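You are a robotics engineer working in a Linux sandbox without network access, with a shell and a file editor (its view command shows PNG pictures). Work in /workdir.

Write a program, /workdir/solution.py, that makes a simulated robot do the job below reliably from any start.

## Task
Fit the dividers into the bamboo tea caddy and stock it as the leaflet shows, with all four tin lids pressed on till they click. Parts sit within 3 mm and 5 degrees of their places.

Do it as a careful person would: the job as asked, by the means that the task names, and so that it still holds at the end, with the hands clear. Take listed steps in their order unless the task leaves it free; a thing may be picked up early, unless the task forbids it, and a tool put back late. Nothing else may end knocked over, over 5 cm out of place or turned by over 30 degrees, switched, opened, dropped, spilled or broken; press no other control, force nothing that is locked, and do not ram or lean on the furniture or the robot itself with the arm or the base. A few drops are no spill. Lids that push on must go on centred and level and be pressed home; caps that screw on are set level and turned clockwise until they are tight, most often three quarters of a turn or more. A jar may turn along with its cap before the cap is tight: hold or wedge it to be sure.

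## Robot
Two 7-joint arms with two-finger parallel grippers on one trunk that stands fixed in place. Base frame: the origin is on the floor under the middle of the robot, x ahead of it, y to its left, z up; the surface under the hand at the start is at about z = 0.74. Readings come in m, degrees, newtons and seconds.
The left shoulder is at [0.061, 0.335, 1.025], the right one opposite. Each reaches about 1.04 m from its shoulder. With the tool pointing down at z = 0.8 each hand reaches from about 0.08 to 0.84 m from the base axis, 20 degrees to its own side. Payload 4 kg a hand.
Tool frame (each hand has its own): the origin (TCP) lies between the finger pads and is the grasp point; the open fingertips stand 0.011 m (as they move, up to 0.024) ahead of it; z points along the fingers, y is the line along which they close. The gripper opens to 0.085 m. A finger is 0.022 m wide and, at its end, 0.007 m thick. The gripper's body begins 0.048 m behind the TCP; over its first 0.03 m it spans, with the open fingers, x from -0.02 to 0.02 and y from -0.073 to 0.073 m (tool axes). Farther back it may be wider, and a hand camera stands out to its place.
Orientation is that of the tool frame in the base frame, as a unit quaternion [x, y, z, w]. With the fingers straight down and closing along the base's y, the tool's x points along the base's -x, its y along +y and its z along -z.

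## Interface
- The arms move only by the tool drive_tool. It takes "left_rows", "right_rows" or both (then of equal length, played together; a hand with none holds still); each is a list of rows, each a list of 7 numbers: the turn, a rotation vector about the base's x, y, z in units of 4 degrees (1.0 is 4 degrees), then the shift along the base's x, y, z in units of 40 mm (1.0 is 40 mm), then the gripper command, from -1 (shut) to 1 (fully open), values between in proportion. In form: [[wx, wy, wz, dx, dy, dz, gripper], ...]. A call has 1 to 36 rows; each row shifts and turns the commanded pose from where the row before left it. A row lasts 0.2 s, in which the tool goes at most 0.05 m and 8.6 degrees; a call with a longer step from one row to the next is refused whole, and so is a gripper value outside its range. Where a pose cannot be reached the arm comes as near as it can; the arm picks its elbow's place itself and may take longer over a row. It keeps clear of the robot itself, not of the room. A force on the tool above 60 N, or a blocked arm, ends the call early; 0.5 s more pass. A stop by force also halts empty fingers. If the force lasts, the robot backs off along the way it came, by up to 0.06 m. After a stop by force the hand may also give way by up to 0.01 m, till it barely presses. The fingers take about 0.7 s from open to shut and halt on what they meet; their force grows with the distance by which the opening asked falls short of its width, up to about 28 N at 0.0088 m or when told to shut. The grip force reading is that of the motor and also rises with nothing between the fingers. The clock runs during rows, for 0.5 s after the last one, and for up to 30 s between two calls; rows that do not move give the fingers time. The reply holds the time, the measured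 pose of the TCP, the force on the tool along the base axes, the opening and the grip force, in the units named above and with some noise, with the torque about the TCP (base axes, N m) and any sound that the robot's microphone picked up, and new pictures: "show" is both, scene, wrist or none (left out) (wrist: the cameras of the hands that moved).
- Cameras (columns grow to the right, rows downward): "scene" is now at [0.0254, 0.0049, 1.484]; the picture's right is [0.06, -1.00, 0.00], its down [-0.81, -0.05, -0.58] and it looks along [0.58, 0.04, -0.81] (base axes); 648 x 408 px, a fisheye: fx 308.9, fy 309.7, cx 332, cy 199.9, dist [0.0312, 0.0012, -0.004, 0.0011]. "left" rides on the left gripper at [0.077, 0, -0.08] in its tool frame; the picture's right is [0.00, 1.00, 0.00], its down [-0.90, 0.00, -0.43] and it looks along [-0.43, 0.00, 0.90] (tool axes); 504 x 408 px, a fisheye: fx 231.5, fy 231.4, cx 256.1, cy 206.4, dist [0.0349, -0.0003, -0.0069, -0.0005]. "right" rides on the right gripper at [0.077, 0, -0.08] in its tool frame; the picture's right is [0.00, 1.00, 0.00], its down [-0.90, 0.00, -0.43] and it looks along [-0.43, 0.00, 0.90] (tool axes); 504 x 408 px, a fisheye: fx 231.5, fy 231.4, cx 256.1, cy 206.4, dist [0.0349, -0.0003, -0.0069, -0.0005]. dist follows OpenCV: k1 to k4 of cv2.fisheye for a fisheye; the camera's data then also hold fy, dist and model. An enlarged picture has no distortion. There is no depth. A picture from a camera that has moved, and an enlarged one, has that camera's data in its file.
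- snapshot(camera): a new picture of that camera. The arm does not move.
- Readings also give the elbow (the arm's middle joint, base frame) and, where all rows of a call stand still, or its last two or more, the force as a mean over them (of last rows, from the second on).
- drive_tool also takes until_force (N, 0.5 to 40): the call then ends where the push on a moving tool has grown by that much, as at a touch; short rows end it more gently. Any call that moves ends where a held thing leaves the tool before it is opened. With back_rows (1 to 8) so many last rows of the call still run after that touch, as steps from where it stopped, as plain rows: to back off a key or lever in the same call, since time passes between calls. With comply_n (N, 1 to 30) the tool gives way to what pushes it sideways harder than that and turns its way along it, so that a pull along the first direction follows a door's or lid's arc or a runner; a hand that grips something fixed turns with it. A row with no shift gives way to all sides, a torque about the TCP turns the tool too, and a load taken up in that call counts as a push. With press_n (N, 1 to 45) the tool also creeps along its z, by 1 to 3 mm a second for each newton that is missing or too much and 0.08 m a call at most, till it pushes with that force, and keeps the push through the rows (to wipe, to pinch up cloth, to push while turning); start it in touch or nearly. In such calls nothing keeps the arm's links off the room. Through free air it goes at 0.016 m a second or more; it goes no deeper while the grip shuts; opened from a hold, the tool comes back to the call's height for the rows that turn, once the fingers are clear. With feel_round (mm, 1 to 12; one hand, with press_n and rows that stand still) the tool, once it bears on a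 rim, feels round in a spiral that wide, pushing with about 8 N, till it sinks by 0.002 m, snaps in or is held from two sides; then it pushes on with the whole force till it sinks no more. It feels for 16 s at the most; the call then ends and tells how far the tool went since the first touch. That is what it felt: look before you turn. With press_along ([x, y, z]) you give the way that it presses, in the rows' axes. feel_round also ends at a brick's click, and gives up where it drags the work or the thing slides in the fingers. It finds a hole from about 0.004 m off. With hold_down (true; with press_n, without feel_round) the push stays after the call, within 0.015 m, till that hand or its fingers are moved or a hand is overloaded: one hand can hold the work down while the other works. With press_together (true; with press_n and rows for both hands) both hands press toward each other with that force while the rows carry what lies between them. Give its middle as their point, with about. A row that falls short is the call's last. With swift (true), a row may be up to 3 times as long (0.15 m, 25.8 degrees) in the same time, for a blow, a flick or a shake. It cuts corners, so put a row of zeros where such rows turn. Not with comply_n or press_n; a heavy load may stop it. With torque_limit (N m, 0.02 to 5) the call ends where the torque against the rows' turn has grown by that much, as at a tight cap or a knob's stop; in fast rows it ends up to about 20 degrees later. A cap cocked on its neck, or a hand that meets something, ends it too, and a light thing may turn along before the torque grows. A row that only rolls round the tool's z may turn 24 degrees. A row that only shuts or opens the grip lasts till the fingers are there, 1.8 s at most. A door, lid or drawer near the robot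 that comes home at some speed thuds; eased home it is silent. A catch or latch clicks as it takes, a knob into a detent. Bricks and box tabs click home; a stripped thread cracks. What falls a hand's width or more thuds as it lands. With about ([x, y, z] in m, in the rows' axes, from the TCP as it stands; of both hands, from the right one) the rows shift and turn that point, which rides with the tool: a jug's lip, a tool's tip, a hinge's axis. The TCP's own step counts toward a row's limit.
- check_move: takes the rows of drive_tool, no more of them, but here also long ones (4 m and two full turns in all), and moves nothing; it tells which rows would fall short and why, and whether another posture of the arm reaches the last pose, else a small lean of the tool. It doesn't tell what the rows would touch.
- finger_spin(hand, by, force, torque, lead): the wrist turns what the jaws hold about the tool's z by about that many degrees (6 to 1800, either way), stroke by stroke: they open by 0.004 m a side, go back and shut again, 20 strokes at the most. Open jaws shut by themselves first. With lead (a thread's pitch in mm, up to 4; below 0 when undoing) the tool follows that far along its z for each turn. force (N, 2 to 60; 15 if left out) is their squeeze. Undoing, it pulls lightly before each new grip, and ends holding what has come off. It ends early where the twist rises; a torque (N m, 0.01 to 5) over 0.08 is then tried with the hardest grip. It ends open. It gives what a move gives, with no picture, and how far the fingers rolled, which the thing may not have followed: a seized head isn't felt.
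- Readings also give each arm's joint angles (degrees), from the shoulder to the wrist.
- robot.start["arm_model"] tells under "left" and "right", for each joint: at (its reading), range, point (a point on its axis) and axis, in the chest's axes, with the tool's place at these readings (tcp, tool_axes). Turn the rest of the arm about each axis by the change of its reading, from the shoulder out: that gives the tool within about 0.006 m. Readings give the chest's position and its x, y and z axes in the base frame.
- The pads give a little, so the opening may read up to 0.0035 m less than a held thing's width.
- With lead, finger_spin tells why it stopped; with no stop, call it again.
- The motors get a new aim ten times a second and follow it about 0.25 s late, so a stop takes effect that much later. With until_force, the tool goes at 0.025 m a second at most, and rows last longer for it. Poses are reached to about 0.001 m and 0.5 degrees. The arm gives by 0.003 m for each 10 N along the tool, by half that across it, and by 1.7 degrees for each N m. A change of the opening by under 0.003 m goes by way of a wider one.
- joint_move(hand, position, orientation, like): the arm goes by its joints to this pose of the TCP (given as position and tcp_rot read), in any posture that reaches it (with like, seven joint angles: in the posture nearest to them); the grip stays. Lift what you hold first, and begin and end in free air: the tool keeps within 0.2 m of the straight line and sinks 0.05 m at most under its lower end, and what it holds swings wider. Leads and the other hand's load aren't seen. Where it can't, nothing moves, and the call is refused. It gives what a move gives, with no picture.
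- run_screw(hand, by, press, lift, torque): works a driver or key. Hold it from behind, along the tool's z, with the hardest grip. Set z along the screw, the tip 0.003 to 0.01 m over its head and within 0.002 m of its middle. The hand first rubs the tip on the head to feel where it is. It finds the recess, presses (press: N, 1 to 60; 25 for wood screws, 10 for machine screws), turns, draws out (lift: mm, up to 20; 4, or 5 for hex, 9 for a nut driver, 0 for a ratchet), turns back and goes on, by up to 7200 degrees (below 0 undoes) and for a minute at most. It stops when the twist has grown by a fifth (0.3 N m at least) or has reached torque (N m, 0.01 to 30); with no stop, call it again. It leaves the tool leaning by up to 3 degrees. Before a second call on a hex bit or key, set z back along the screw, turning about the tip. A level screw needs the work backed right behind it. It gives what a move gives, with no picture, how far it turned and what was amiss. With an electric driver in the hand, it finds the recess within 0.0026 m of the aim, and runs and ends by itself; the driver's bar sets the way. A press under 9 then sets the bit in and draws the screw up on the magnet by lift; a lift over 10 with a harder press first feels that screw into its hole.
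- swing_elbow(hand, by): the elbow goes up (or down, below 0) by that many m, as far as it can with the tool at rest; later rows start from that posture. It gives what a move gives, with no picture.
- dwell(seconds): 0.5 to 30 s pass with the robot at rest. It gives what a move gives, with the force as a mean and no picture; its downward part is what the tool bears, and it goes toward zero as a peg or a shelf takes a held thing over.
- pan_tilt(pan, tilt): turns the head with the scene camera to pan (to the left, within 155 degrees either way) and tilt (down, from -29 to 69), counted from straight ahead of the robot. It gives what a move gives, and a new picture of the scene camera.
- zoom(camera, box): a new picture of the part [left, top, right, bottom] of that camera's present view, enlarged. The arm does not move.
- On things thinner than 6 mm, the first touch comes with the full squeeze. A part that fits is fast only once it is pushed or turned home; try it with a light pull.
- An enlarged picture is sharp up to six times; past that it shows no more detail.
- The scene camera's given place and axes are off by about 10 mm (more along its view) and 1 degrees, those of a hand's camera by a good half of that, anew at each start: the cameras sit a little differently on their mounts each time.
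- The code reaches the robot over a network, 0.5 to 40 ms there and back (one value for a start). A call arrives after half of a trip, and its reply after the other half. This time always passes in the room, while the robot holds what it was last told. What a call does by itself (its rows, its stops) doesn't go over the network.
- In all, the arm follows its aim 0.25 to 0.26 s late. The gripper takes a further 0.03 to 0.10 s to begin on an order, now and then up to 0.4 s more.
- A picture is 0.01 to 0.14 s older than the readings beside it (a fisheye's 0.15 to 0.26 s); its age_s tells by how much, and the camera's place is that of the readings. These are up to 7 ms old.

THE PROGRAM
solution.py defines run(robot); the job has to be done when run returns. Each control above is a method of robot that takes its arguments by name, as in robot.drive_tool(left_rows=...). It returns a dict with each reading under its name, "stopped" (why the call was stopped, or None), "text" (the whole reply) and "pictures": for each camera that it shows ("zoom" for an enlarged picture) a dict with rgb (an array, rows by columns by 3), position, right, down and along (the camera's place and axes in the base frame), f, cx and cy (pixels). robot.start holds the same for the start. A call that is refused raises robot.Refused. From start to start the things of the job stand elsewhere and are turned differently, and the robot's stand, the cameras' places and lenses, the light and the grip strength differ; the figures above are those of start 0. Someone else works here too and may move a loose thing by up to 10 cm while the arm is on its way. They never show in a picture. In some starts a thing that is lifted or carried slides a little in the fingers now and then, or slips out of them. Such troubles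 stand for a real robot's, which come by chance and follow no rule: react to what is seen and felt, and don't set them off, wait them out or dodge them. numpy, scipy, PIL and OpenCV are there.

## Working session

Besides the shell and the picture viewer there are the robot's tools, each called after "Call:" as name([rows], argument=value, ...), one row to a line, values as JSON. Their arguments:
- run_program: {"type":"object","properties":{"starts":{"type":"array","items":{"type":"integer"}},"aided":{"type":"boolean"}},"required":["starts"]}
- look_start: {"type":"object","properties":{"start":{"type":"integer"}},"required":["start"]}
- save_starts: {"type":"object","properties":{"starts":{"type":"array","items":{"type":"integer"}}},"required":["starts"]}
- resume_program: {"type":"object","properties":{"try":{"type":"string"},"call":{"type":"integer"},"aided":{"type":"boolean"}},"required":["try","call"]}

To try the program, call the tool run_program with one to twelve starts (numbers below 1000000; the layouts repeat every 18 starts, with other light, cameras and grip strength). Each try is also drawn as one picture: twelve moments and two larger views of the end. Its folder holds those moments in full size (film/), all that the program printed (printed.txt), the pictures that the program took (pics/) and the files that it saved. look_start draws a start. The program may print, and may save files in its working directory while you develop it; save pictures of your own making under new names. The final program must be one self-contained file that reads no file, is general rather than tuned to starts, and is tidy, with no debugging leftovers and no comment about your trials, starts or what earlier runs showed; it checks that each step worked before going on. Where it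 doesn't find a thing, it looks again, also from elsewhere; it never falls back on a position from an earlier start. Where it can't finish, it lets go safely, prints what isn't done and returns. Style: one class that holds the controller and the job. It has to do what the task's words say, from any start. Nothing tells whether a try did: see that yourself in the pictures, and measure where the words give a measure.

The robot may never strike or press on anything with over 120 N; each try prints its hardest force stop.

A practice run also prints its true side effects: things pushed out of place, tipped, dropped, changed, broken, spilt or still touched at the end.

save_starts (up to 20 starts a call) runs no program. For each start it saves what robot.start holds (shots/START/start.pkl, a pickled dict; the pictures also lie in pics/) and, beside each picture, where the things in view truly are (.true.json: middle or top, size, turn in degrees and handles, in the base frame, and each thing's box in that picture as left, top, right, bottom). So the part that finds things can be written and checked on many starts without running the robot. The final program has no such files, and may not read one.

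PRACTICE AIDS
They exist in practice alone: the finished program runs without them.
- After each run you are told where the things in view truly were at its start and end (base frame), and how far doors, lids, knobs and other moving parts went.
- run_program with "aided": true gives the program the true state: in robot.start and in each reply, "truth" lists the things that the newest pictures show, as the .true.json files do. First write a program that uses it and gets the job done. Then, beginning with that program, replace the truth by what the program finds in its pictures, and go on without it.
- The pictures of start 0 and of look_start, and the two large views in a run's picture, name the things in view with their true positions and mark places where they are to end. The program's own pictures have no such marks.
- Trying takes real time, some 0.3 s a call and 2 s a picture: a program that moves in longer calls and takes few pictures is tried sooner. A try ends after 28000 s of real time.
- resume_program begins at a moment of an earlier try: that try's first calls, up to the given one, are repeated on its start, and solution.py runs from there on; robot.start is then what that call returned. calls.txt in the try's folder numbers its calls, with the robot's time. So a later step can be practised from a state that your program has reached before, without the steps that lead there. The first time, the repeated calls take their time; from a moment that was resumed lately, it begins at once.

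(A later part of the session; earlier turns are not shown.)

Call:
run_program(starts=[400], aided=true)

```text
start 400: the program ran to its end; ended at 111 s after 54 calls; force stops 0; side effects: none; picture: runs/045_start400/film.png
truly, at the start (base frame, m): bamboo tea caddy middle [0.647, 0.073, 0.762], turned -92.0 degrees; long divider middle [0.601, 0.518, 0.766], turned 7.0 degrees; short divider middle [0.606, 0.48, 0.766], turned -83.0 degrees; short divider middle [0.611, 0.442, 0.766], turned -83.0 degrees; short divider middle [0.615, 0.404, 0.766], turned -83.0 degrees; black coffee tin middle [0.577, -0.349, 0.775], turned -91.0 degrees; blue sugar tin middle [0.579, -0.183, 0.775], turned -91.0 degrees; orange cocoa tin middle [0.631, -0.274, 0.775], turned -79.0 degrees; pink whitener tin middle [0.499, -0.07, 0.771], turned 2.0 degrees; red tea packet middle [0.939, -0.294, 0.797], turned 70.0 degrees; green tea packet middle [0.603, -0.445, 0.797], turned 2.0 degrees; yellow tea packet middle [0.666, 0.36, 0.801], turned -159.0 degrees; purple tea packet middle [0.788, -0.491, 0.797], turned -123.0 degrees; stirrer pot middle [0.776, 0.155, 0.789], turned -125.0 degrees; tin lid middle [0.501, -0.464, 0.752], turned -82.0 degrees; tin lid middle [0.485, -0.218, 0.755], turned 25.0 degrees
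truly, at the end (base frame, m): bamboo tea caddy middle [0.647, 0.073, 0.762], turned -92.0 degrees; long divider middle [0.601, 0.518, 0.766], turned 7.0 degrees; short divider middle [0.606, 0.48, 0.766], turned -83.0 degrees; short divider middle [0.611, 0.442, 0.766], turned -83.0 degrees; short divider middle [0.615, 0.404, 0.766], turned -83.0 degrees; black coffee tin middle [0.577, -0.349, 0.775], turned -91.0 degrees; blue sugar tin middle [0.579, -0.183, 0.775], turned -91.0 degrees; orange cocoa tin middle [0.631, -0.274, 0.775], turned -79.0 degrees; pink whitener tin middle [0.499, -0.07, 0.771], turned 2.0 degrees; red tea packet middle [0.939, -0.294, 0.797], turned 70.0 degrees; green tea packet middle [0.603, -0.445, 0.797], turned 2.0 degrees; yellow tea packet middle [0.666, 0.36, 0.801], turned -159.0 degrees; purple tea packet middle [0.788, -0.491, 0.797], turned -123.0 degrees; stirrer pot middle [0.776, 0.155, 0.789], turned -125.0 degrees; tin lid middle [0.501, -0.464, 0.752], turned -82.0 degrees; tin lid middle [0.485, -0.218, 0.755], turned 25.0 degrees
Stopped: dev limit. Not done: long divider, short divider, short divider, short divider, black tin, blue tin, orange tin, pink tin, lid, lid, lid, lid, red packet, green packet, yellow packet, purple packet, stirrer pot, the last check
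```

View /workdir/runs/044_start402/film.png

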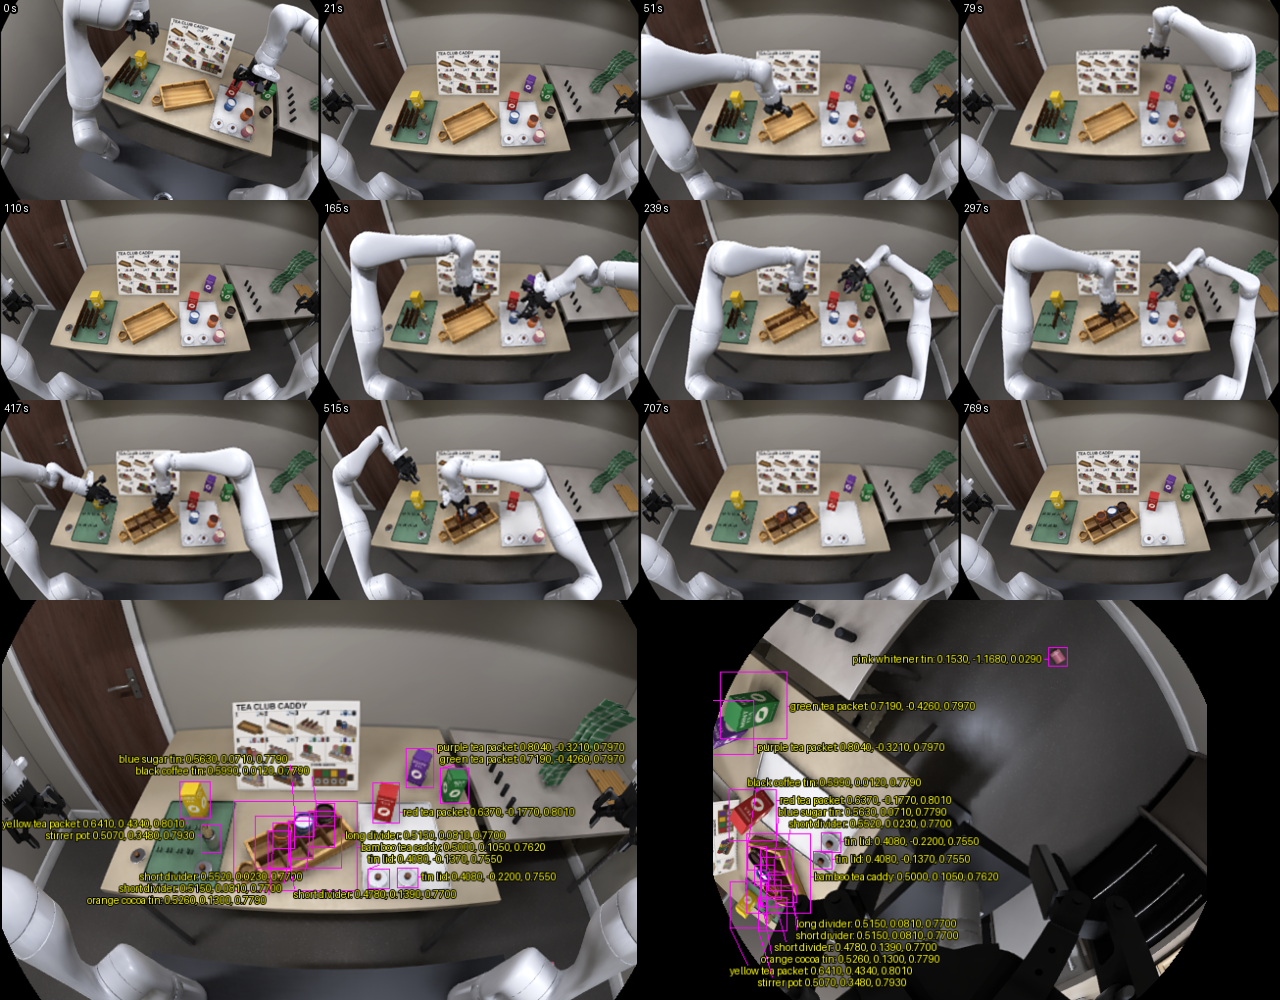

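```bash
cd /workdir; ls runs | tail -20; cat runs/045_start400/dev.txt | head -120; echo; cat runs/044_start400/printed.txt
```

```text
038_start320
038_start321
038_start322
039_start328
039_start329
039_start330
039_start332
039_start335
039_start336
040_start332
041_start329
042_start330
043_start330
044_start400
044_start401
044_start402
044_start403
044_start404
044_start405
045_start400
      search caddy 0.85 [656.0 96.0 740.0 | 90.4 0.0 0.0] []
      search leaflet 0.85 [862.0 98.0 740.0 | 0.0 0.0 0.0] []
calib left [-0.1 -2.3 0.5 | -1.2 -0.5 0.7] [647.9 101.6 738.9 | -91.5 0.0 0.0]
calib right [3.8 2.0 1.3 | -0.1 0.7 0.3] [648.4 102.3 739.7 | -92.0 0.0 0.0]
calib scene [4.4 0.6 14.0 | 0.7 -0.8 -0.6] [648.4 102.3 739.7 | -92.0 0.0 0.0]
      search leaflet 0.81 [832.0 98.0 739.7 | -2.0 0.0 0.0] []
      fit leaflet q=0.53 n=1629 d=[5.1 6.9 0.0 | -0.4 0.0 0.0]
      search red packet 0.84 [938.0 -292.0 741.7 | 68.4 0.0 0.0] [0.51, 0.51, 0.51, 0.51]
      fit red packet q=0.60 n=564 d=[0.6 -2.2 -1.6 | 2.1 0.0 0.0]
      search green packet 0.88 [604.0 -444.0 741.7 | 0.0 0.0 0.0] [0.52, 0.51, 0.51, 0.51]
      fit green packet q=0.53 n=752 d=[0.3 -0.4 -1.8 | 1.1 0.0 0.0]
      search yellow packet 0.83 [664.0 360.0 741.7 | 22.8 0.0 0.0] [0.51, 0.51, 0.51, 0.51]
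      fit yellow packet q=0.43 n=1294 d=[-0.6 1.1 1.5 | -0.2 0.0 0.0]
      search purple packet 0.87 [790.0 -490.0 741.7 | 59.3 0.0 0.0] [0.51, 0.51, 0.51, 0.51]
      fit purple packet q=0.69 n=477 d=[0.5 0.2 -1.1 | -1.7 0.0 0.0]
      search black tin 0.78 [578.0 -348.0 741.7 | 0.0 0.0 0.0] [0.5, 0.5, 0.5, 0.5]
      fit black tin q=0.36 n=1114 d=[1.7 -0.8 1.1 | 0.0 0.0 0.0]
      search blue tin 0.88 [582.0 -182.0 741.7 | 0.0 0.0 0.0] [0.5, 0.5, 0.5, 0.5]
      fit blue tin q=0.46 n=1684 d=[-0.3 -0.8 2.3 | 0.0 0.0 0.0]
      search orange tin 0.83 [632.0 -272.0 741.7 | 0.0 0.0 0.0] [0.5, 0.5, 0.5, 0.5]
      fit orange tin q=0.43 n=1329 d=[1.1 -1.6 2.9 | 0.0 0.0 0.0]
      search pink tin 0.82 [502.0 -68.0 741.7 | 0.0 0.0 0.0] [0.5, 0.5, 0.5, 0.5]
      fit pink tin q=0.43 n=2126 d=[-2.5 -2.7 -3.6 | 0.0 0.0 0.0]
      search lid 0.90 [502.0 -464.0 741.7 | 0.0 0.0 0.0] [0.83, 0.8, 0.76, 0.55]
      fit lid q=0.61 n=232 d=[-0.2 1.0 -0.5 | 0.0 0.0 0.0]
      fit lid q=0.47 n=964 d=[-0.6 0.1 -1.1 | 0.0 0.0 0.0]
      fit lid q=0.54 n=1022 d=[-2.1 -1.3 -1.3 | 0.0 0.0 0.0]
      fit lid q=0.56 n=644 d=[0.2 -1.1 3.0 | 0.0 0.0 0.0]
      search lid 0.83 [488.0 178.0 741.7 | 0.0 0.0 0.0] [0.8, 0.76, 0.55, 0.53]
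      fit lid q=0.47 n=964 d=[-0.6 0.1 -1.1 | 0.0 0.0 0.0]
      fit lid q=0.54 n=1022 d=[-2.1 -1.3 -1.3 | 0.0 0.0 0.0]
      fit lid q=0.56 n=644 d=[0.2 -1.1 3.0 | 0.0 0.0 0.0]
      search lid 0.83 [488.0 178.0 741.7 | 0.0 0.0 0.0] [0.76, 0.55, 0.53, 0.53]
      fit lid q=0.47 n=964 d=[-0.6 0.1 -1.1 | 0.0 0.0 0.0]
      fit lid q=0.56 n=644 d=[0.2 -1.1 3.0 | 0.0 0.0 0.0]
      search lid 0.83 [488.0 178.0 741.7 | 0.0 0.0 0.0] [0.55, 0.54, 0.53, 0.53]
      fit lid q=0.47 n=964 d=[-0.6 0.1 -1.1 | 0.0 0.0 0.0]
      search stirrer pot 0.75 [776.0 156.0 741.7 | 0.0 0.0 0.0] [0.57, 0.52, 0.52, 0.52]
      fit stirrer pot q=0.48 n=2179 d=[0.7 0.5 -1.1 | 0.0 0.0 0.0]
      search long divider 0.83 [602.0 517.0 741.7 | 6.7 0.0 0.0] [0.67, 0.66, 0.66, 0.65]
      fit long divider q=0.47 n=1812 d=[-5.9 2.4 0.1 | 1.3 0.0 0.0]
      search short divider 0.80 [611.0 442.0 741.7 | 9.2 0.0 0.0] [0.8, 0.78, 0.72, 0.68]
      fit short divider q=0.41 n=1203 d=[-1.7 2.0 1.9 | -0.5 0.0 0.0]
      fit short divider q=0.49 n=1364 d=[-1.4 3.0 1.4 | 0.8 0.0 0.0]
      fit short divider q=0.48 n=1099 d=[-2.4 -0.7 5.2 | 2.1 0.0 0.0]
      fit short divider q=0.14 n=442 d=[-2.6 0.4 -2.5 | -1.4 0.0 0.0]
      search short divider 0.80 [611.0 442.0 741.7 | 9.2 0.0 0.0] [0.78, 0.72, 0.68, 0.67]
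      fit short divider q=0.47 n=921 d=[-0.9 2.0 1.6 | -0.6 0.0 0.0]
      fit short divider q=0.43 n=1086 d=[-2.0 -0.3 4.8 | 1.7 0.0 0.0]
      fit short divider q=0.14 n=442 d=[-2.6 0.4 -2.5 | -1.4 0.0 0.0]
      search short divider 0.78 [605.0 478.0 741.7 | 6.1 0.0 0.0] [0.72, 0.68, 0.67, 0.67]
      fit short divider q=0.51 n=931 d=[-2.6 -0.9 5.1 | 2.1 0.0 0.0]
      fit short divider q=0.14 n=442 d=[-2.6 0.4 -2.5 | -1.4 0.0 0.0]
   caddy [648.4 102.3 739.7 | -92.0 0.0 0.0] TRUE-err [ 0.4  0.8 -0.3] yaw -0.0 tilt 0
   leaflet [837.3 104.7 739.7 | -2.4 0.0 0.0] 
   red packet [940.3 -292.3 740.1 | 70.5 0.0 0.0] TRUE-err [1.3 1.7 0.6] yaw 0.5 tilt 0
   green packet [604.3 -444.4 739.9 | 1.1 0.0 0.0] TRUE-err [1.3 0.6 0.4] yaw -0.9 tilt 0
   yellow packet [663.0 360.8 743.2 | 22.6 0.0 0.0] TRUE-err [-3.   0.8 -0.3] yaw 1.6 tilt 0
   purple packet [790.1 -489.4 740.7 | 57.6 0.0 0.0] TRUE-err [2.1 1.6 1.2] yaw 0.6 tilt 0
   black tin [579.7 -348.8 742.9 | 0.0 0.0 0.0] TRUE-err [ 2.7  0.2 -1.1] yaw 0.0 tilt 0
   blue tin [581.7 -182.8 744.0 | 0.0 0.0 0.0] TRUE-err [ 2.7  0.2 -0. ] yaw 0.0 tilt 0
   orange tin [633.1 -273.6 744.6 | 0.0 0.0 0.0] TRUE-err [2.1 0.4 0.6] yaw 0.0 tilt 0
   pink tin [499.5 -70.7 738.1 | 0.0 0.0 0.0] TRUE-err [ 0.5 -0.7 -1.9] yaw 0.0 tilt 0
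   lid [501.8 -463.0 741.2 | 0.0 0.0 0.0] TRUE-err [0.8 1.  0.7] yaw 0.0 tilt 0
   lid [491.9 24.7 740.4 | 0.0 0.0 0.0] TRUE-err [  6.9 242.7  -3.1] yaw 0.0 tilt 0
   lid [486.2 -217.1 744.7 | 0.0 0.0 0.0] TRUE-err [1.2 0.9 1.2] yaw 0.0 tilt 0
   lid [487.4 178.1 740.7 | 0.0 0.0 0.0] TRUE-err [  2.4 396.1  -2.8] yaw 0.0 tilt 0
   stirrer pot [776.7 156.5 740.6 | 0.0 0.0 0.0] TRUE-err [0.7 1.5 0.6] yaw 0.0 tilt 0
   long divider [595.8 518.7 741.9 | 8.0 0.0 0.0] TRUE-err [-5.2  0.7 -2.1] yaw 1.0 tilt 0
   short divider [615.3 405.8 743.2 | 6.9 0.0 0.0] TRUE-err [ 0.3  1.8 -0.8] yaw -0.1 tilt 0
   short divider [609.8 443.8 743.4 | 8.6 0.0 0.0] TRUE-err [-1.2  1.8 -0.6] yaw 1.6 tilt 0
   short divider [602.5 476.9 746.9 | 8.2 0.0 0.0] TRUE-err [-3.5 -3.1  2.9] yaw 1.2 tilt 0
== long divider #54 t=108.6 real 129 cpu 64
  !! Stopped: dev limit. Not done: long divider, short divider, short divider, short divider, black tin, blue tin, orange tin, pink tin, lid, lid, lid, lid, red packet, green packet, yellow packet, purple packet, stirrer pot, the last check
END t=108.6 real 130 cpu 64

Stopped: the short divider is nowhere to be seen. Not done: long divider, short divider, short divider, short divider, black tin, blue tin, orange tin, pink tin, lid, lid, lid, lid, red packet, green packet, yellow packet, purple packet, stirrer pot, the last check
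```

```bash
cd /workdir; sed -n 1,420p main.py
```

```text
"""Fits the dividers into the bamboo tea caddy and stocks it as the leaflet shows.

Lengths are in metres and angles in degrees. A thing's frame lies in the middle of its
underside. A hand's frame lies at the TCP, with x toward its camera and z toward the wrist.
A station is a pose of the hand, written as [x, y, z, heading, lean, roll].
"""
from contextlib import suppress
from functools import lru_cache
from types import SimpleNamespace as NS

import cv2
import numpy as np
from scipy.ndimage import gaussian_filter1d
from scipy.optimize import least_squares
from scipy.spatial.transform import Rotation

EX, EY, UP = np.eye(3)
LIFT = np.eye(6)[2]
HALF_TURN = np.diag([-1., -1., 1., 1.])


# ---------------------------------------------------------------- frames

def frame(position=(0, 0, 0), yaw=0., pitch=0., roll=0.):
    (cy, cp, cr), (sy, sp, sr) = (f(np.radians([yaw, pitch, roll])) for f in (np.cos, np.sin))
    x, y, z = position
    return np.array([[cy * cp, cy * sp * sr - sy * cr, cy * sp * cr + sy * sr, x],
                     [sy * cp, sy * sp * sr + cy * cr, sy * sp * cr - cy * sr, y],
                     [-sp, cp * sr, cp * cr, z], [0, 0, 0, 1]])


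def nudge(step):
    """The frame for a small step: three shifts in millimetres, then a rotation vector."""
    F = frame(np.asarray(step[:3]) / 1000)
    F[:3, :3] = Rotation.from_rotvec(step[3:], degrees=True).as_matrix()
    return F


def inverse(F):
    return np.linalg.inv(F)


def apply(F, points):
    return np.asarray(points) @ F[:3, :3].T + F[:3, 3]


def yaw_of(F):
    return np.degrees(np.arctan2(F[1, 0], F[0, 0]))


def apart(F, G):
    """The level distance between two frames."""
    return np.hypot(*(F - G)[:2, 3])


def wrap(angle, period=360):
    return (angle + period / 2) % period - period / 2


def hand_frame(station):
    return frame(station[:3], station[3], -station[4], station[5])


# ---------------------------------------------------------------- shapes
# A wire is an array of edge points, each with its place, its direction and two face normals.
# A point shows as an edge where exactly one of its two faces is turned toward the camera.

def edges(points, along, face=UP, other=-UP):
    return np.stack(np.broadcast_arrays(points, along, face, other), 1).astype(float)


def line(a, b, face=UP, other=-UP, step=.003):
    a, b = np.array(a, float), np.array(b, float)
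    length = np.linalg.norm(b - a)
    n = max(1, round(length / step))
    return edges(a + np.outer((np.arange(n) + .5) / n, b - a), (b - a) / length, face, other)


def rectangle(hx, hy, z, face=None, step=.003):
    """With a face (1 up, -1 down, 0 hidden) it is where that face meets upright walls; without, it always shows."""
    corners = np.array([[hx, -hy, z], [hx, hy, z], [-hx, hy, z], [-hx, -hy, z]])
    return np.vstack([line(a, b, *((UP, -UP) if face is None else (out, face * UP)), step)
                      for a, b, out in zip(corners, np.roll(corners, -1, 0), (EX, EY, -EX, -EY))])


def circle(r, z, face=None, x=0., n=60):
    angle = np.arange(n) * 2 * np.pi / n
    out = np.c_[np.cos(angle), np.sin(angle), np.zeros(n)]
    return edges(out * r + [x, 0, z], np.cross(UP, out), *((UP, -UP) if face is None else (out, face * UP)))


def patch(inner, outer, z, x=0.):
    return np.vstack([circle(r, z, x=x, n=16) for r in np.linspace(inner, outer, 3)])


def strip(x0, x1, hy, z):
    return np.vstack([line([x0, y, z], [x1, y, z]) for y in np.linspace(-hy, hy, 5)])


def posts(hx, hy, top, step):
    return np.vstack([line([a * hx, b * hy, 0], [a * hx, b * hy, top], a * EX, b * EY, step)
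                      for a in (1, -1) for b in (1, -1)])


def flanks(r, bottom, top, step=.005):
    out = circle(1, 0, n=72)[:, 0]
    return np.vstack([line(r * (a + b) / 2 + bottom * UP, r * (a + b) / 2 + top * UP, a, b, step)
                      for a, b in zip(out, np.roll(out, 1, 0))])


def box(hx, hy, top):
    return np.vstack([rectangle(hx, hy, top, 1), rectangle(hx, hy, 0, -1), posts(hx, hy, top, .003)])


def can(r, bottom, top):
    return np.vstack([circle(r, top, 1), circle(r, bottom, -1), flanks(r, bottom, top, .003)])


def placed(wire, F):
    return np.concatenate([apply(F, wire[:, :1]), wire[:, 1:] @ F[:3, :3].T], 1)


def block(x, y, z, radius=0.):
    """A solid from its three spans; the radius rounds its upright edges."""
    lo, hi = np.sort([x, y, z]).T
    return NS(middle=(lo + hi) / 2, half=(hi - lo) / 2, radius=radius)


def drum(r, bottom, top, x=0.):
    return block((x - r, x + r), (-r, r), (bottom, top), r)


def skin(solid, step):
    """Points all over the surface of a solid."""
    axes = [np.linspace(-h, h, int(np.ceil(2 * h / step)) + 1) for h in solid.half]
    points = np.stack(np.meshgrid(*axes), -1).reshape(-1, 3)
    points = points[np.isclose(abs(points), solid.half).any(1)]
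    if solid.radius:
        points[:, :2] *= solid.radius / np.maximum(np.linalg.norm(points[:, :2], axis=1, keepdims=True), solid.radius)
    return points + solid.middle


def distance(points, F, solid):
    """How far each point lies outside a solid of a thing at F."""
    q = abs(apply(inverse(F), points) - solid.middle) - solid.half + [solid.radius, solid.radius, 0]
    side = np.hypot(*np.maximum(q[:, :2], 0).T) + np.minimum(q[:, :2].max(1), 0) - solid.radius
    return np.hypot(np.maximum(side, 0), np.maximum(q[:, 2], 0)) + np.minimum(np.maximum(side, q[:, 2]), 0)


def crowding(points, solids, daring=0):
    """A cost that grows as the points come near the solids; infinite where they would touch, or, if daring, nudge."""
    cost = 0.
    for F, solid in solids:
        near = points[(abs(points - apply(F, solid.middle)) < abs(F[:3, :3]) @ solid.half + .012).all(1)]
        gap = distance(near, F, solid).min() if len(near) else 1.
        if gap < .002 * (1 - daring):
            return np.inf
        cost += 3 * max(1 - gap / .012, 0) ** 2
    return cost


# ---------------------------------------------------------------- the robot

SHOULDER = {'left': np.array([.06, .33, 1.025]), 'right': np.array([.06, -.33, 1.025])}
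OTHER, SIDE = {'left': 'right', 'right': 'left'}, {'left': 1, 'right': -1}
UPPER_ARM, FOREARM, HAND = .4208, .3143, .3095
REACH = .722                 # shoulder to wrist, a little short of the straight arm
POSTURE = [-50, 15, 0, 90, 0, 75, 0]
OPEN = .085
TOOL = np.diag([1., -1., -1., 1.])
HAND_BODY = [block((-.02, .02), (-.073, .073), (.05, .095)), drum(.0375, .09, .13), drum(.048, .13, .31),
             block((-.056, -.03), (-.018, .018), (.078, .125)), block((.03, .098), (-.018, .018), (.076, .12)),
             block((0, .08), (-.045, .045), (.13, .17))]


def fingertip(gap):
    """How far the fingertips stand ahead of the TCP."""
    return np.sqrt(.0575 ** 2 - (gap / 2 - .0057) ** 2) - .033


def fingers(gap):
    """The solids of both fingers at an opening."""
    tip, inner = -fingertip(gap), gap / 2
    return [block((-x, x), (side * y0, side * y1), (z0, z1)) for side in (1, -1) for x, y0, y1, z0, z1 in (
        (.011, inner, inner + .008, tip, tip + .04), (.011, inner, inner + .014, tip + .006, tip + .045),
        (.018, inner, inner + .033, tip + .042, tip + .065), (.02, 0, inner + .033, .049, .09))]


@lru_cache
def hand_skin(*gaps):
    return np.vstack([skin(s, .008) for gap in gaps for s in fingers(gap)] + [skin(s, .016) for s in HAND_BODY])


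def wrist_of(station):
    return apply(hand_frame(station), HAND * UP)


def bearing(hand, point):
    x, y, _ = point - SHOULDER[hand]
    return np.degrees(np.arctan2(y, x))


def station_of(hand, F):
    ahead = bearing(hand, apply(F, HAND * UP))
    lean, roll = np.degrees([np.arcsin(np.clip(F[2, 0], -1, 1)), np.arctan2(F[2, 1], F[2, 2])])
    return np.array([*F[:3, 3], ahead + wrap(yaw_of(F) - ahead), lean, roll])


def within_reach(hand, station):
    """The station, drawn in level toward the shoulder as far as the arm needs."""
    arm = wrist_of(station) - SHOULDER[hand]
    excess = 1 - np.sqrt(REACH ** 2 - arm[2] ** 2) / np.hypot(*arm[:2])
    return station - np.r_[arm[:2] * max(excess, 0), 0, 0, 0, 0]


def strain(hand, station):
    """How near a station is to the limits of the arm; infinite beyond them. The hand has to droop from the forearm."""
    wrist = wrist_of(station)
    arm = wrist - SHOULDER[hand]
    length, twist = np.linalg.norm(arm), abs(station[3] - bearing(hand, wrist))
    if not .28 < length < REACH + 1e-6 or twist > 150 or wrist[0] < .22:
        return np.inf
    bend = np.arccos((FOREARM ** 2 + length ** 2 - UPPER_ARM ** 2) / (2 * FOREARM * length))
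    forearm = frame(yaw=bearing(hand, wrist), pitch=np.degrees(bend - np.arcsin(arm[2] / length)))
    back, _, droop = np.degrees(np.arcsin(hand_frame(station)[:3, 2] @ forearm[:3, :3] * (1 - 1e-9)))
    if back > 20 or droop < 8:
        return np.inf
    return (twist / 150) ** 4 + max(length - .69, .38 - length, 0) / .04 + max(25 - droop, 0) / 10


def column(hand, station, top):
    """The way up from a station to a height: straight while the arm reaches, then drawn in."""
    heights = np.linspace(station[2], max(top, station[2]), int(max(top - station[2], 0) / .012) + 2)
    return [within_reach(hand, np.r_[station[:2], z, station[3:]]) for z in heights]


def blend(a, b, t, pull=0.):
    """A station between two others. The wrist goes straight, or in a bow pulled toward the robot."""
    station = a + t * (b - a)
    station[:2] += (wrist_of(a) + t * (wrist_of(b) - wrist_of(a)) - wrist_of(station))[:2]
    station[0] -= pull * np.sin(np.pi * t)
    return station


def paced(way, step, eased=False):
    """Stations along a way, one for each row, at most a step apart."""
    way = np.array(way)
    moves = np.diff(way, axis=0)
    turns = np.hypot(moves[:, 3], moves[:, 4]) + abs(moves[:, 5])
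    rows = np.maximum(np.linalg.norm(moves[:, :3], axis=1) / step, turns / 8)
    done = np.r_[0, np.cumsum(rows + 1e-9)]
    count = int(done[-1] * 1.34) + 2 if eased else int(done[-1]) + 1
    t = np.arange(1, count + 1) / count
    if eased:
        t = np.where(t < .25, 8 / 3 * t ** 2, np.where(t > .75, 1 - 8 / 3 * (1 - t) ** 2, 4 / 3 * t - 1 / 6))
    return list(np.stack([np.interp(t * done[-1], done, values) for values in way.T], 1))


# ---------------------------------------------------------------- the things
# A colour is (hue, hue tolerance, least and most saturation, least and most brightness).
# A cue is (wire, colour, sign): a level wire that lies on an edge (no colour), on that colour, or off it.

TABLE = .74
RIM, FLOOR, PITCH, RING, LID_SEAT = .044, .008, .069, .174, .0565
BROWN, WALNUT, POWDER = (23, 12, .25, .7, .2, .68), (20, 14, .28, 1, 0, .62), (15, 14, .2, .65, .1, .5)
WHITE, STEEL, MIRROR = (0, 180, 0, .18, .72, 1), (0, 180, 0, .16, .3, 1), (0, 180, 0, .45, .1, 1)
STICKS, BAMBOO, SHADE = (40, 8, .27, .7, .1, .9), (37, 13, .35, .85, .4, 1), (0, 180, 0, 1, 0, .45)
SUGAR, CREAM, STRAW = (0, 180, 0, .2, .65, 1), (45, 40, 0, .33, .65, 1), (45, 11, .25, .7, .3, 1)
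CANTS = 0, 15, -15, 30, -30


def cue(wire, colour=None, sign=1):
    return NS(wire=wire, colour=colour, sign=sign)


def part(family, turn, height, width, depth, solids, cues, wire, **traits):
    """A kind of part, which looks the same after its turn (0: round).

    The fingers close across its width and reach down its sides by the depth.
    """
    usual = dict(play=False,                   # whether its place in the caddy leaves it free to be off centre
                 squeeze=.01,                  # by how much the fingers are asked to close on it
                 rooms=(.02, .012, .006),      # by how much they open beyond its width, the safest first
                 offsets=(0,),                 # where along its x it may be gripped
                 leans=range(0, 61, 10),       # how the hand may tilt about the line on which the fingers close
                 cants=(0,),                   # and across that line
                 pitches=(), rolls=(),         # by how much it may be propped up after a fall, either way
                 marks=())                     # cues that tell its two ends apart
    kind = NS(family=family, turn=turn, height=height, width=width, depth=depth, solids=solids, cues=cues, wire=wire,
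              fallen=[], leeway=np.array([3, 3, 8, 8, 8, 4 * bool(turn)]), **{**usual, **traits})
    kind.upright, kind.rest = kind, np.eye(4)
    kind.slants, half = [np.eye(4)], solids[0].half[:2]
    for tilt in [(pitch, 0) for pitch in kind.pitches] + [(0, roll) for roll in kind.rolls]:
        pivot, rise = max(height - half[0], 0) * UP, half @ np.sin(np.radians(tilt)) * UP
        kind.slants += [frame(pivot + rise, 0, *side * np.array(tilt)) @ frame(-pivot) for side in (1, -1)]
    return kind


def may_lie(kind, rest, height, width, depth, turn=360, **traits):
    """Adds a way in which a part lies after a fall. The rest is its usual frame in the frame of the lying part."""
    points = apply(rest, np.vstack([skin(s, .004) for s in kind.solids]))
    bounds = block(*zip(points.min(0), points.max(0)))
    lying = part(kind.family, turn, height, width, depth, [bounds], squeeze=kind.squeeze, **traits)
    lying.upright, lying.rest = kind, rest
    if turn and not kind.turn:        # a round thing on its side looks the same however it has rolled
        lying.leeway[3] = 0
    kind.fallen.append(lying)
    return kind


def tin(body, powder):
    rim, rest = np.vstack([circle(.0285, .062), circle(.0255, .062)]), frame([-.031, 0, .0285], pitch=90)
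    kind = part('tin', 0, .062, .057, .015, [drum(.0285, 0, .062)], play=True, pitches=[13], rolls=[13],
                cues=[cue(rim), cue(circle(.027, .062), body), cue(patch(.004, .014, .052), powder)],
                wire=np.vstack([rim, circle(.0285, 0, 0), flanks(.0285, 0, .062)]))
    bottom, body_wire = patch(.004, .02, .062), can(.0285, 0, .062)
    may_lie(kind, frame([0, 0, .062], pitch=180), .062, .057, .015, turn=0, leans=(30, 40, 50), wire=body_wire,
            cues=[cue(circle(.0285, .062)), cue(bottom, body), cue(bottom, powder, -1)])
    end, lettering = placed(patch(.002, .01, .058), rest), strip(.016, .025, .016, .055)
    return may_lie(kind, rest, .057, .057, .04, offsets=(0, -.015), cants=CANTS, wire=placed(body_wire, rest),
                   cues=[cue(rectangle(.031, .0285, .0285)), cue(strip(-.025, .025, .014, .054), body),
                         cue(rectangle(.045, .04, .0285), body, -1)],
                   marks=[cue(end, powder), cue(placed(end, HALF_TURN), powder, -1),
                          cue(lettering, body, -1), cue(placed(lettering, HALF_TURN), body)])


def packet(colour):
    half, height = .0274, .115
    top, side = rectangle(half, half, height), 2 * half
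    kind = part('packet', 90, height, .056, .028, [block((-.028, .028), (-.028, .028), (0, height))],
                squeeze=.007, play=True, pitches=[10], rolls=[10],
                cues=[cue(top), cue(patch(.008, .024, height), colour)],
                wire=np.vstack([top, rectangle(half, half, 0, 0), posts(half, half, height, .005)]))
    return may_lie(kind, frame([-height / 2, 0, half], pitch=90), side, .056, .032, offsets=(0, -.025, -.045),
                   cants=CANTS[:3], pitches=[20], rolls=[20], wire=box(height / 2, half, side),
                   cues=[cue(rectangle(height / 2, half, side)), cue(rectangle(.054, .024, side), colour)],
                   marks=[cue(circle(.0165, side, x=-.0105), colour, -1), cue(strip(.012, .019, .015, side), colour)])


def divider(half, offsets, slots, slots_up):
    def along(x0, x1, z=.044):
        return line([x0, 0, z], [x1, 0, z])

    top = rectangle(half, .0025, .044)
    cues = [cue(top), cue(along(-half, half), BROWN), cue(along(-half, half, .02), WALNUT)]
    cues += [cue(along(side * x, side * (x + .012)), WALNUT, sign)
             for side in (1, -1) for x, sign in ((half - .014, 1), (half + .004, -1))]
    notches = [x + d for x in slots for d in (-.004, .004) if slots_up and x]
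    ends = [line([x, -.0012, .044], [x, .0012, .044], step=.0004) for x in (half, -half, *notches)]
    kind = part('divider', 180, .044, .005, .022, [block((-half, half), (-.0025, .0025), (0, .044))],
                offsets=offsets, pitches=[33], cues=cues,
                wire=np.vstack([top, rectangle(half, .0025, 0, 0), posts(half, .0025, .044, .0015), *ends]))
    slot_sides = [line([x + d, 0, .005], [x + d, .02 if slots_up else -.02, .005], step=.0008)
                  for x in slots for d in (-.0028, .0028)]
    return may_lie(kind, frame([0, -.022, .0025], roll=-90), .005, .044, .0045, rolls=[25, 50],
                   rooms=(.008, .004), offsets=[s * x for s in (1, -1) for x in np.arange(.045, half - .01, .014)],
                   wire=np.vstack([box(half, .022, .005), *slot_sides]),
                   cues=[cue(rectangle(half, .022, .005)), cue(rectangle(half - .005, .016, .005), WALNUT),
                         cue(rectangle(half + .007, .03, .005), WALNUT, -1)])


def lid(family='lid', z=0.):
    """A lid with its knob, at a height: on its own, or as the top of a shut tin."""
    top = circle(.0285, z + .0075)
    return part(family, 0, z + .023, .018, .0125, [drum(.0285, 0, z + .0075), drum(.009, z + .0075, z + .023)],
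                play=True, wire=np.vstack([top, flanks(.009, z + .01, z + .021, .002)]),
                cues=[cue(top), cue(circle(.009, z + .02)), cue(patch(.002, .006, z + .02), BROWN),
                      cue(patch(.018, .025, z + .0075), STEEL)])


def loose_lid():
    """A lid, which may also lie upside down, aslant on its knob."""
    rest, wire = frame([-.003, 0, .022], pitch=147), np.vstack([circle(.023, 0), circle(.028, .0055)])
    return may_lie(lid(), rest, .035, .057, .027, wire=placed(wire, rest),
                   cues=[cue(circle(.028, .017) * [.84, 1, 1]), cue(circle(.023, .022, x=-.0036) * [.84, 1, 1]),
                         cue(patch(.002, .014, .022), MIRROR)])


def pot():
    rest = frame([-.03, 0, .02], pitch=90)
    kind = part('pot', 0, .098, .04, .056, [drum(.02, 0, .06), drum(.013, .06, .098)],
                cues=[cue(circle(.0115, .097)), cue(circle(.0195, .06)), cue(patch(.003, .011, .097), STICKS),
                      cue(patch(.002, .009, .08), STICKS), cue(circle(.0165, .06), SHADE)],
                wire=np.vstack([circle(.019, .06), circle(.0115, .097, n=30), circle(.0197, 0, 0),
                                flanks(.0197, 0, .06)]))
    wire = np.vstack([flanks(.0197, 0, .06), circle(.0197, 0, -1), circle(.0197, .06, 0),
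                      flanks(.012, .064, .097, .0015), circle(.012, .097, 1, n=30)])
    sides = np.vstack([line([-.024, y, .029], [.024, y, .029]) for y in (-.017, .017)])
    return may_lie(kind, rest, .04, .04, .031, offsets=(-.006,), cants=CANTS[:3], wire=placed(wire, rest),
                   cues=[cue(rectangle(.03, .0197, .02)), cue(strip(-.024, .024, .006, .038), STEEL),
                         cue(sides, WHITE, -1), cue(strip(.036, .062, .007, .029), STRAW),
                         cue(placed(rectangle(.0185, .012, .024), frame([.0485, 0, 0])))])


def caddy():
    rim = np.vstack([rectangle(.1455, .0765, RIM, step=.004), rectangle(.1355, .0665, RIM, step=.004)])
    walls = [block((s * .1355, s * .1455), (-.0765, .0765), (0, RIM)) for s in (1, -1)]
    walls += [block((-.1455, .1455), (s * .0665, s * .0765), (0, RIM)) for s in (1, -1)]
    wood = np.vstack([rectangle(.14, .071, RIM), rectangle(.1, .03, RIM)])
    return NS(family='caddy', turn=180, wire=rim, cues=[cue(rim), cue(wood, BAMBOO)],
              ring=np.vstack([circle(.021, .023, x=RING), circle(.0257, .026, x=RING)]),
              solids=[*walls, block((-.1355, .1355), (-.0665, .0665), (0, FLOOR)), drum(.026, 0, .026, RING)])


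def leaflet():
    def across(t):
        return line([.147 * t, -.2125, .005 + .265 * t], [.147 * t, .2125, .005 + .265 * t], step=.006)

    sides = [line([0, y, .005], [.147, y, .27], step=.006) for y in (-.2125, .2125)]
    return NS(family='leaflet', turn=360, wire=np.vstack([across(0), across(1), *sides]),
              cues=[cue(across(0)), cue(across(1))] + [cue(across(t), WHITE) for t in (.3, .6, .95)],
              solids=[block((.147 * k / 8, .16), (-.215, .215), (.27 * k / 8, .27 * (k + 1) / 8)) for k in range(8)])


KINDS = {
    'caddy': caddy(), 'leaflet': leaflet(),
    'red packet': packet((0, 10, .55, 1, .4, 1)), 'green packet': packet((128, 22, .45, 1, .25, 1)),
    'yellow packet': packet((52, 12, .55, 1, .6, 1)), 'purple packet': packet((275, 22, .4, 1, .3, 1)),
    'black tin': tin((0, 180, 0, .4, 0, .3), POWDER), 'blue tin': tin((218, 16, .22, 1, .2, 1), SUGAR),
    'orange tin': tin((21, 8, .5, 1, .4, 1), POWDER), 'pink tin': tin((-8, 18, .17, .6, .5, 1), CREAM),
```

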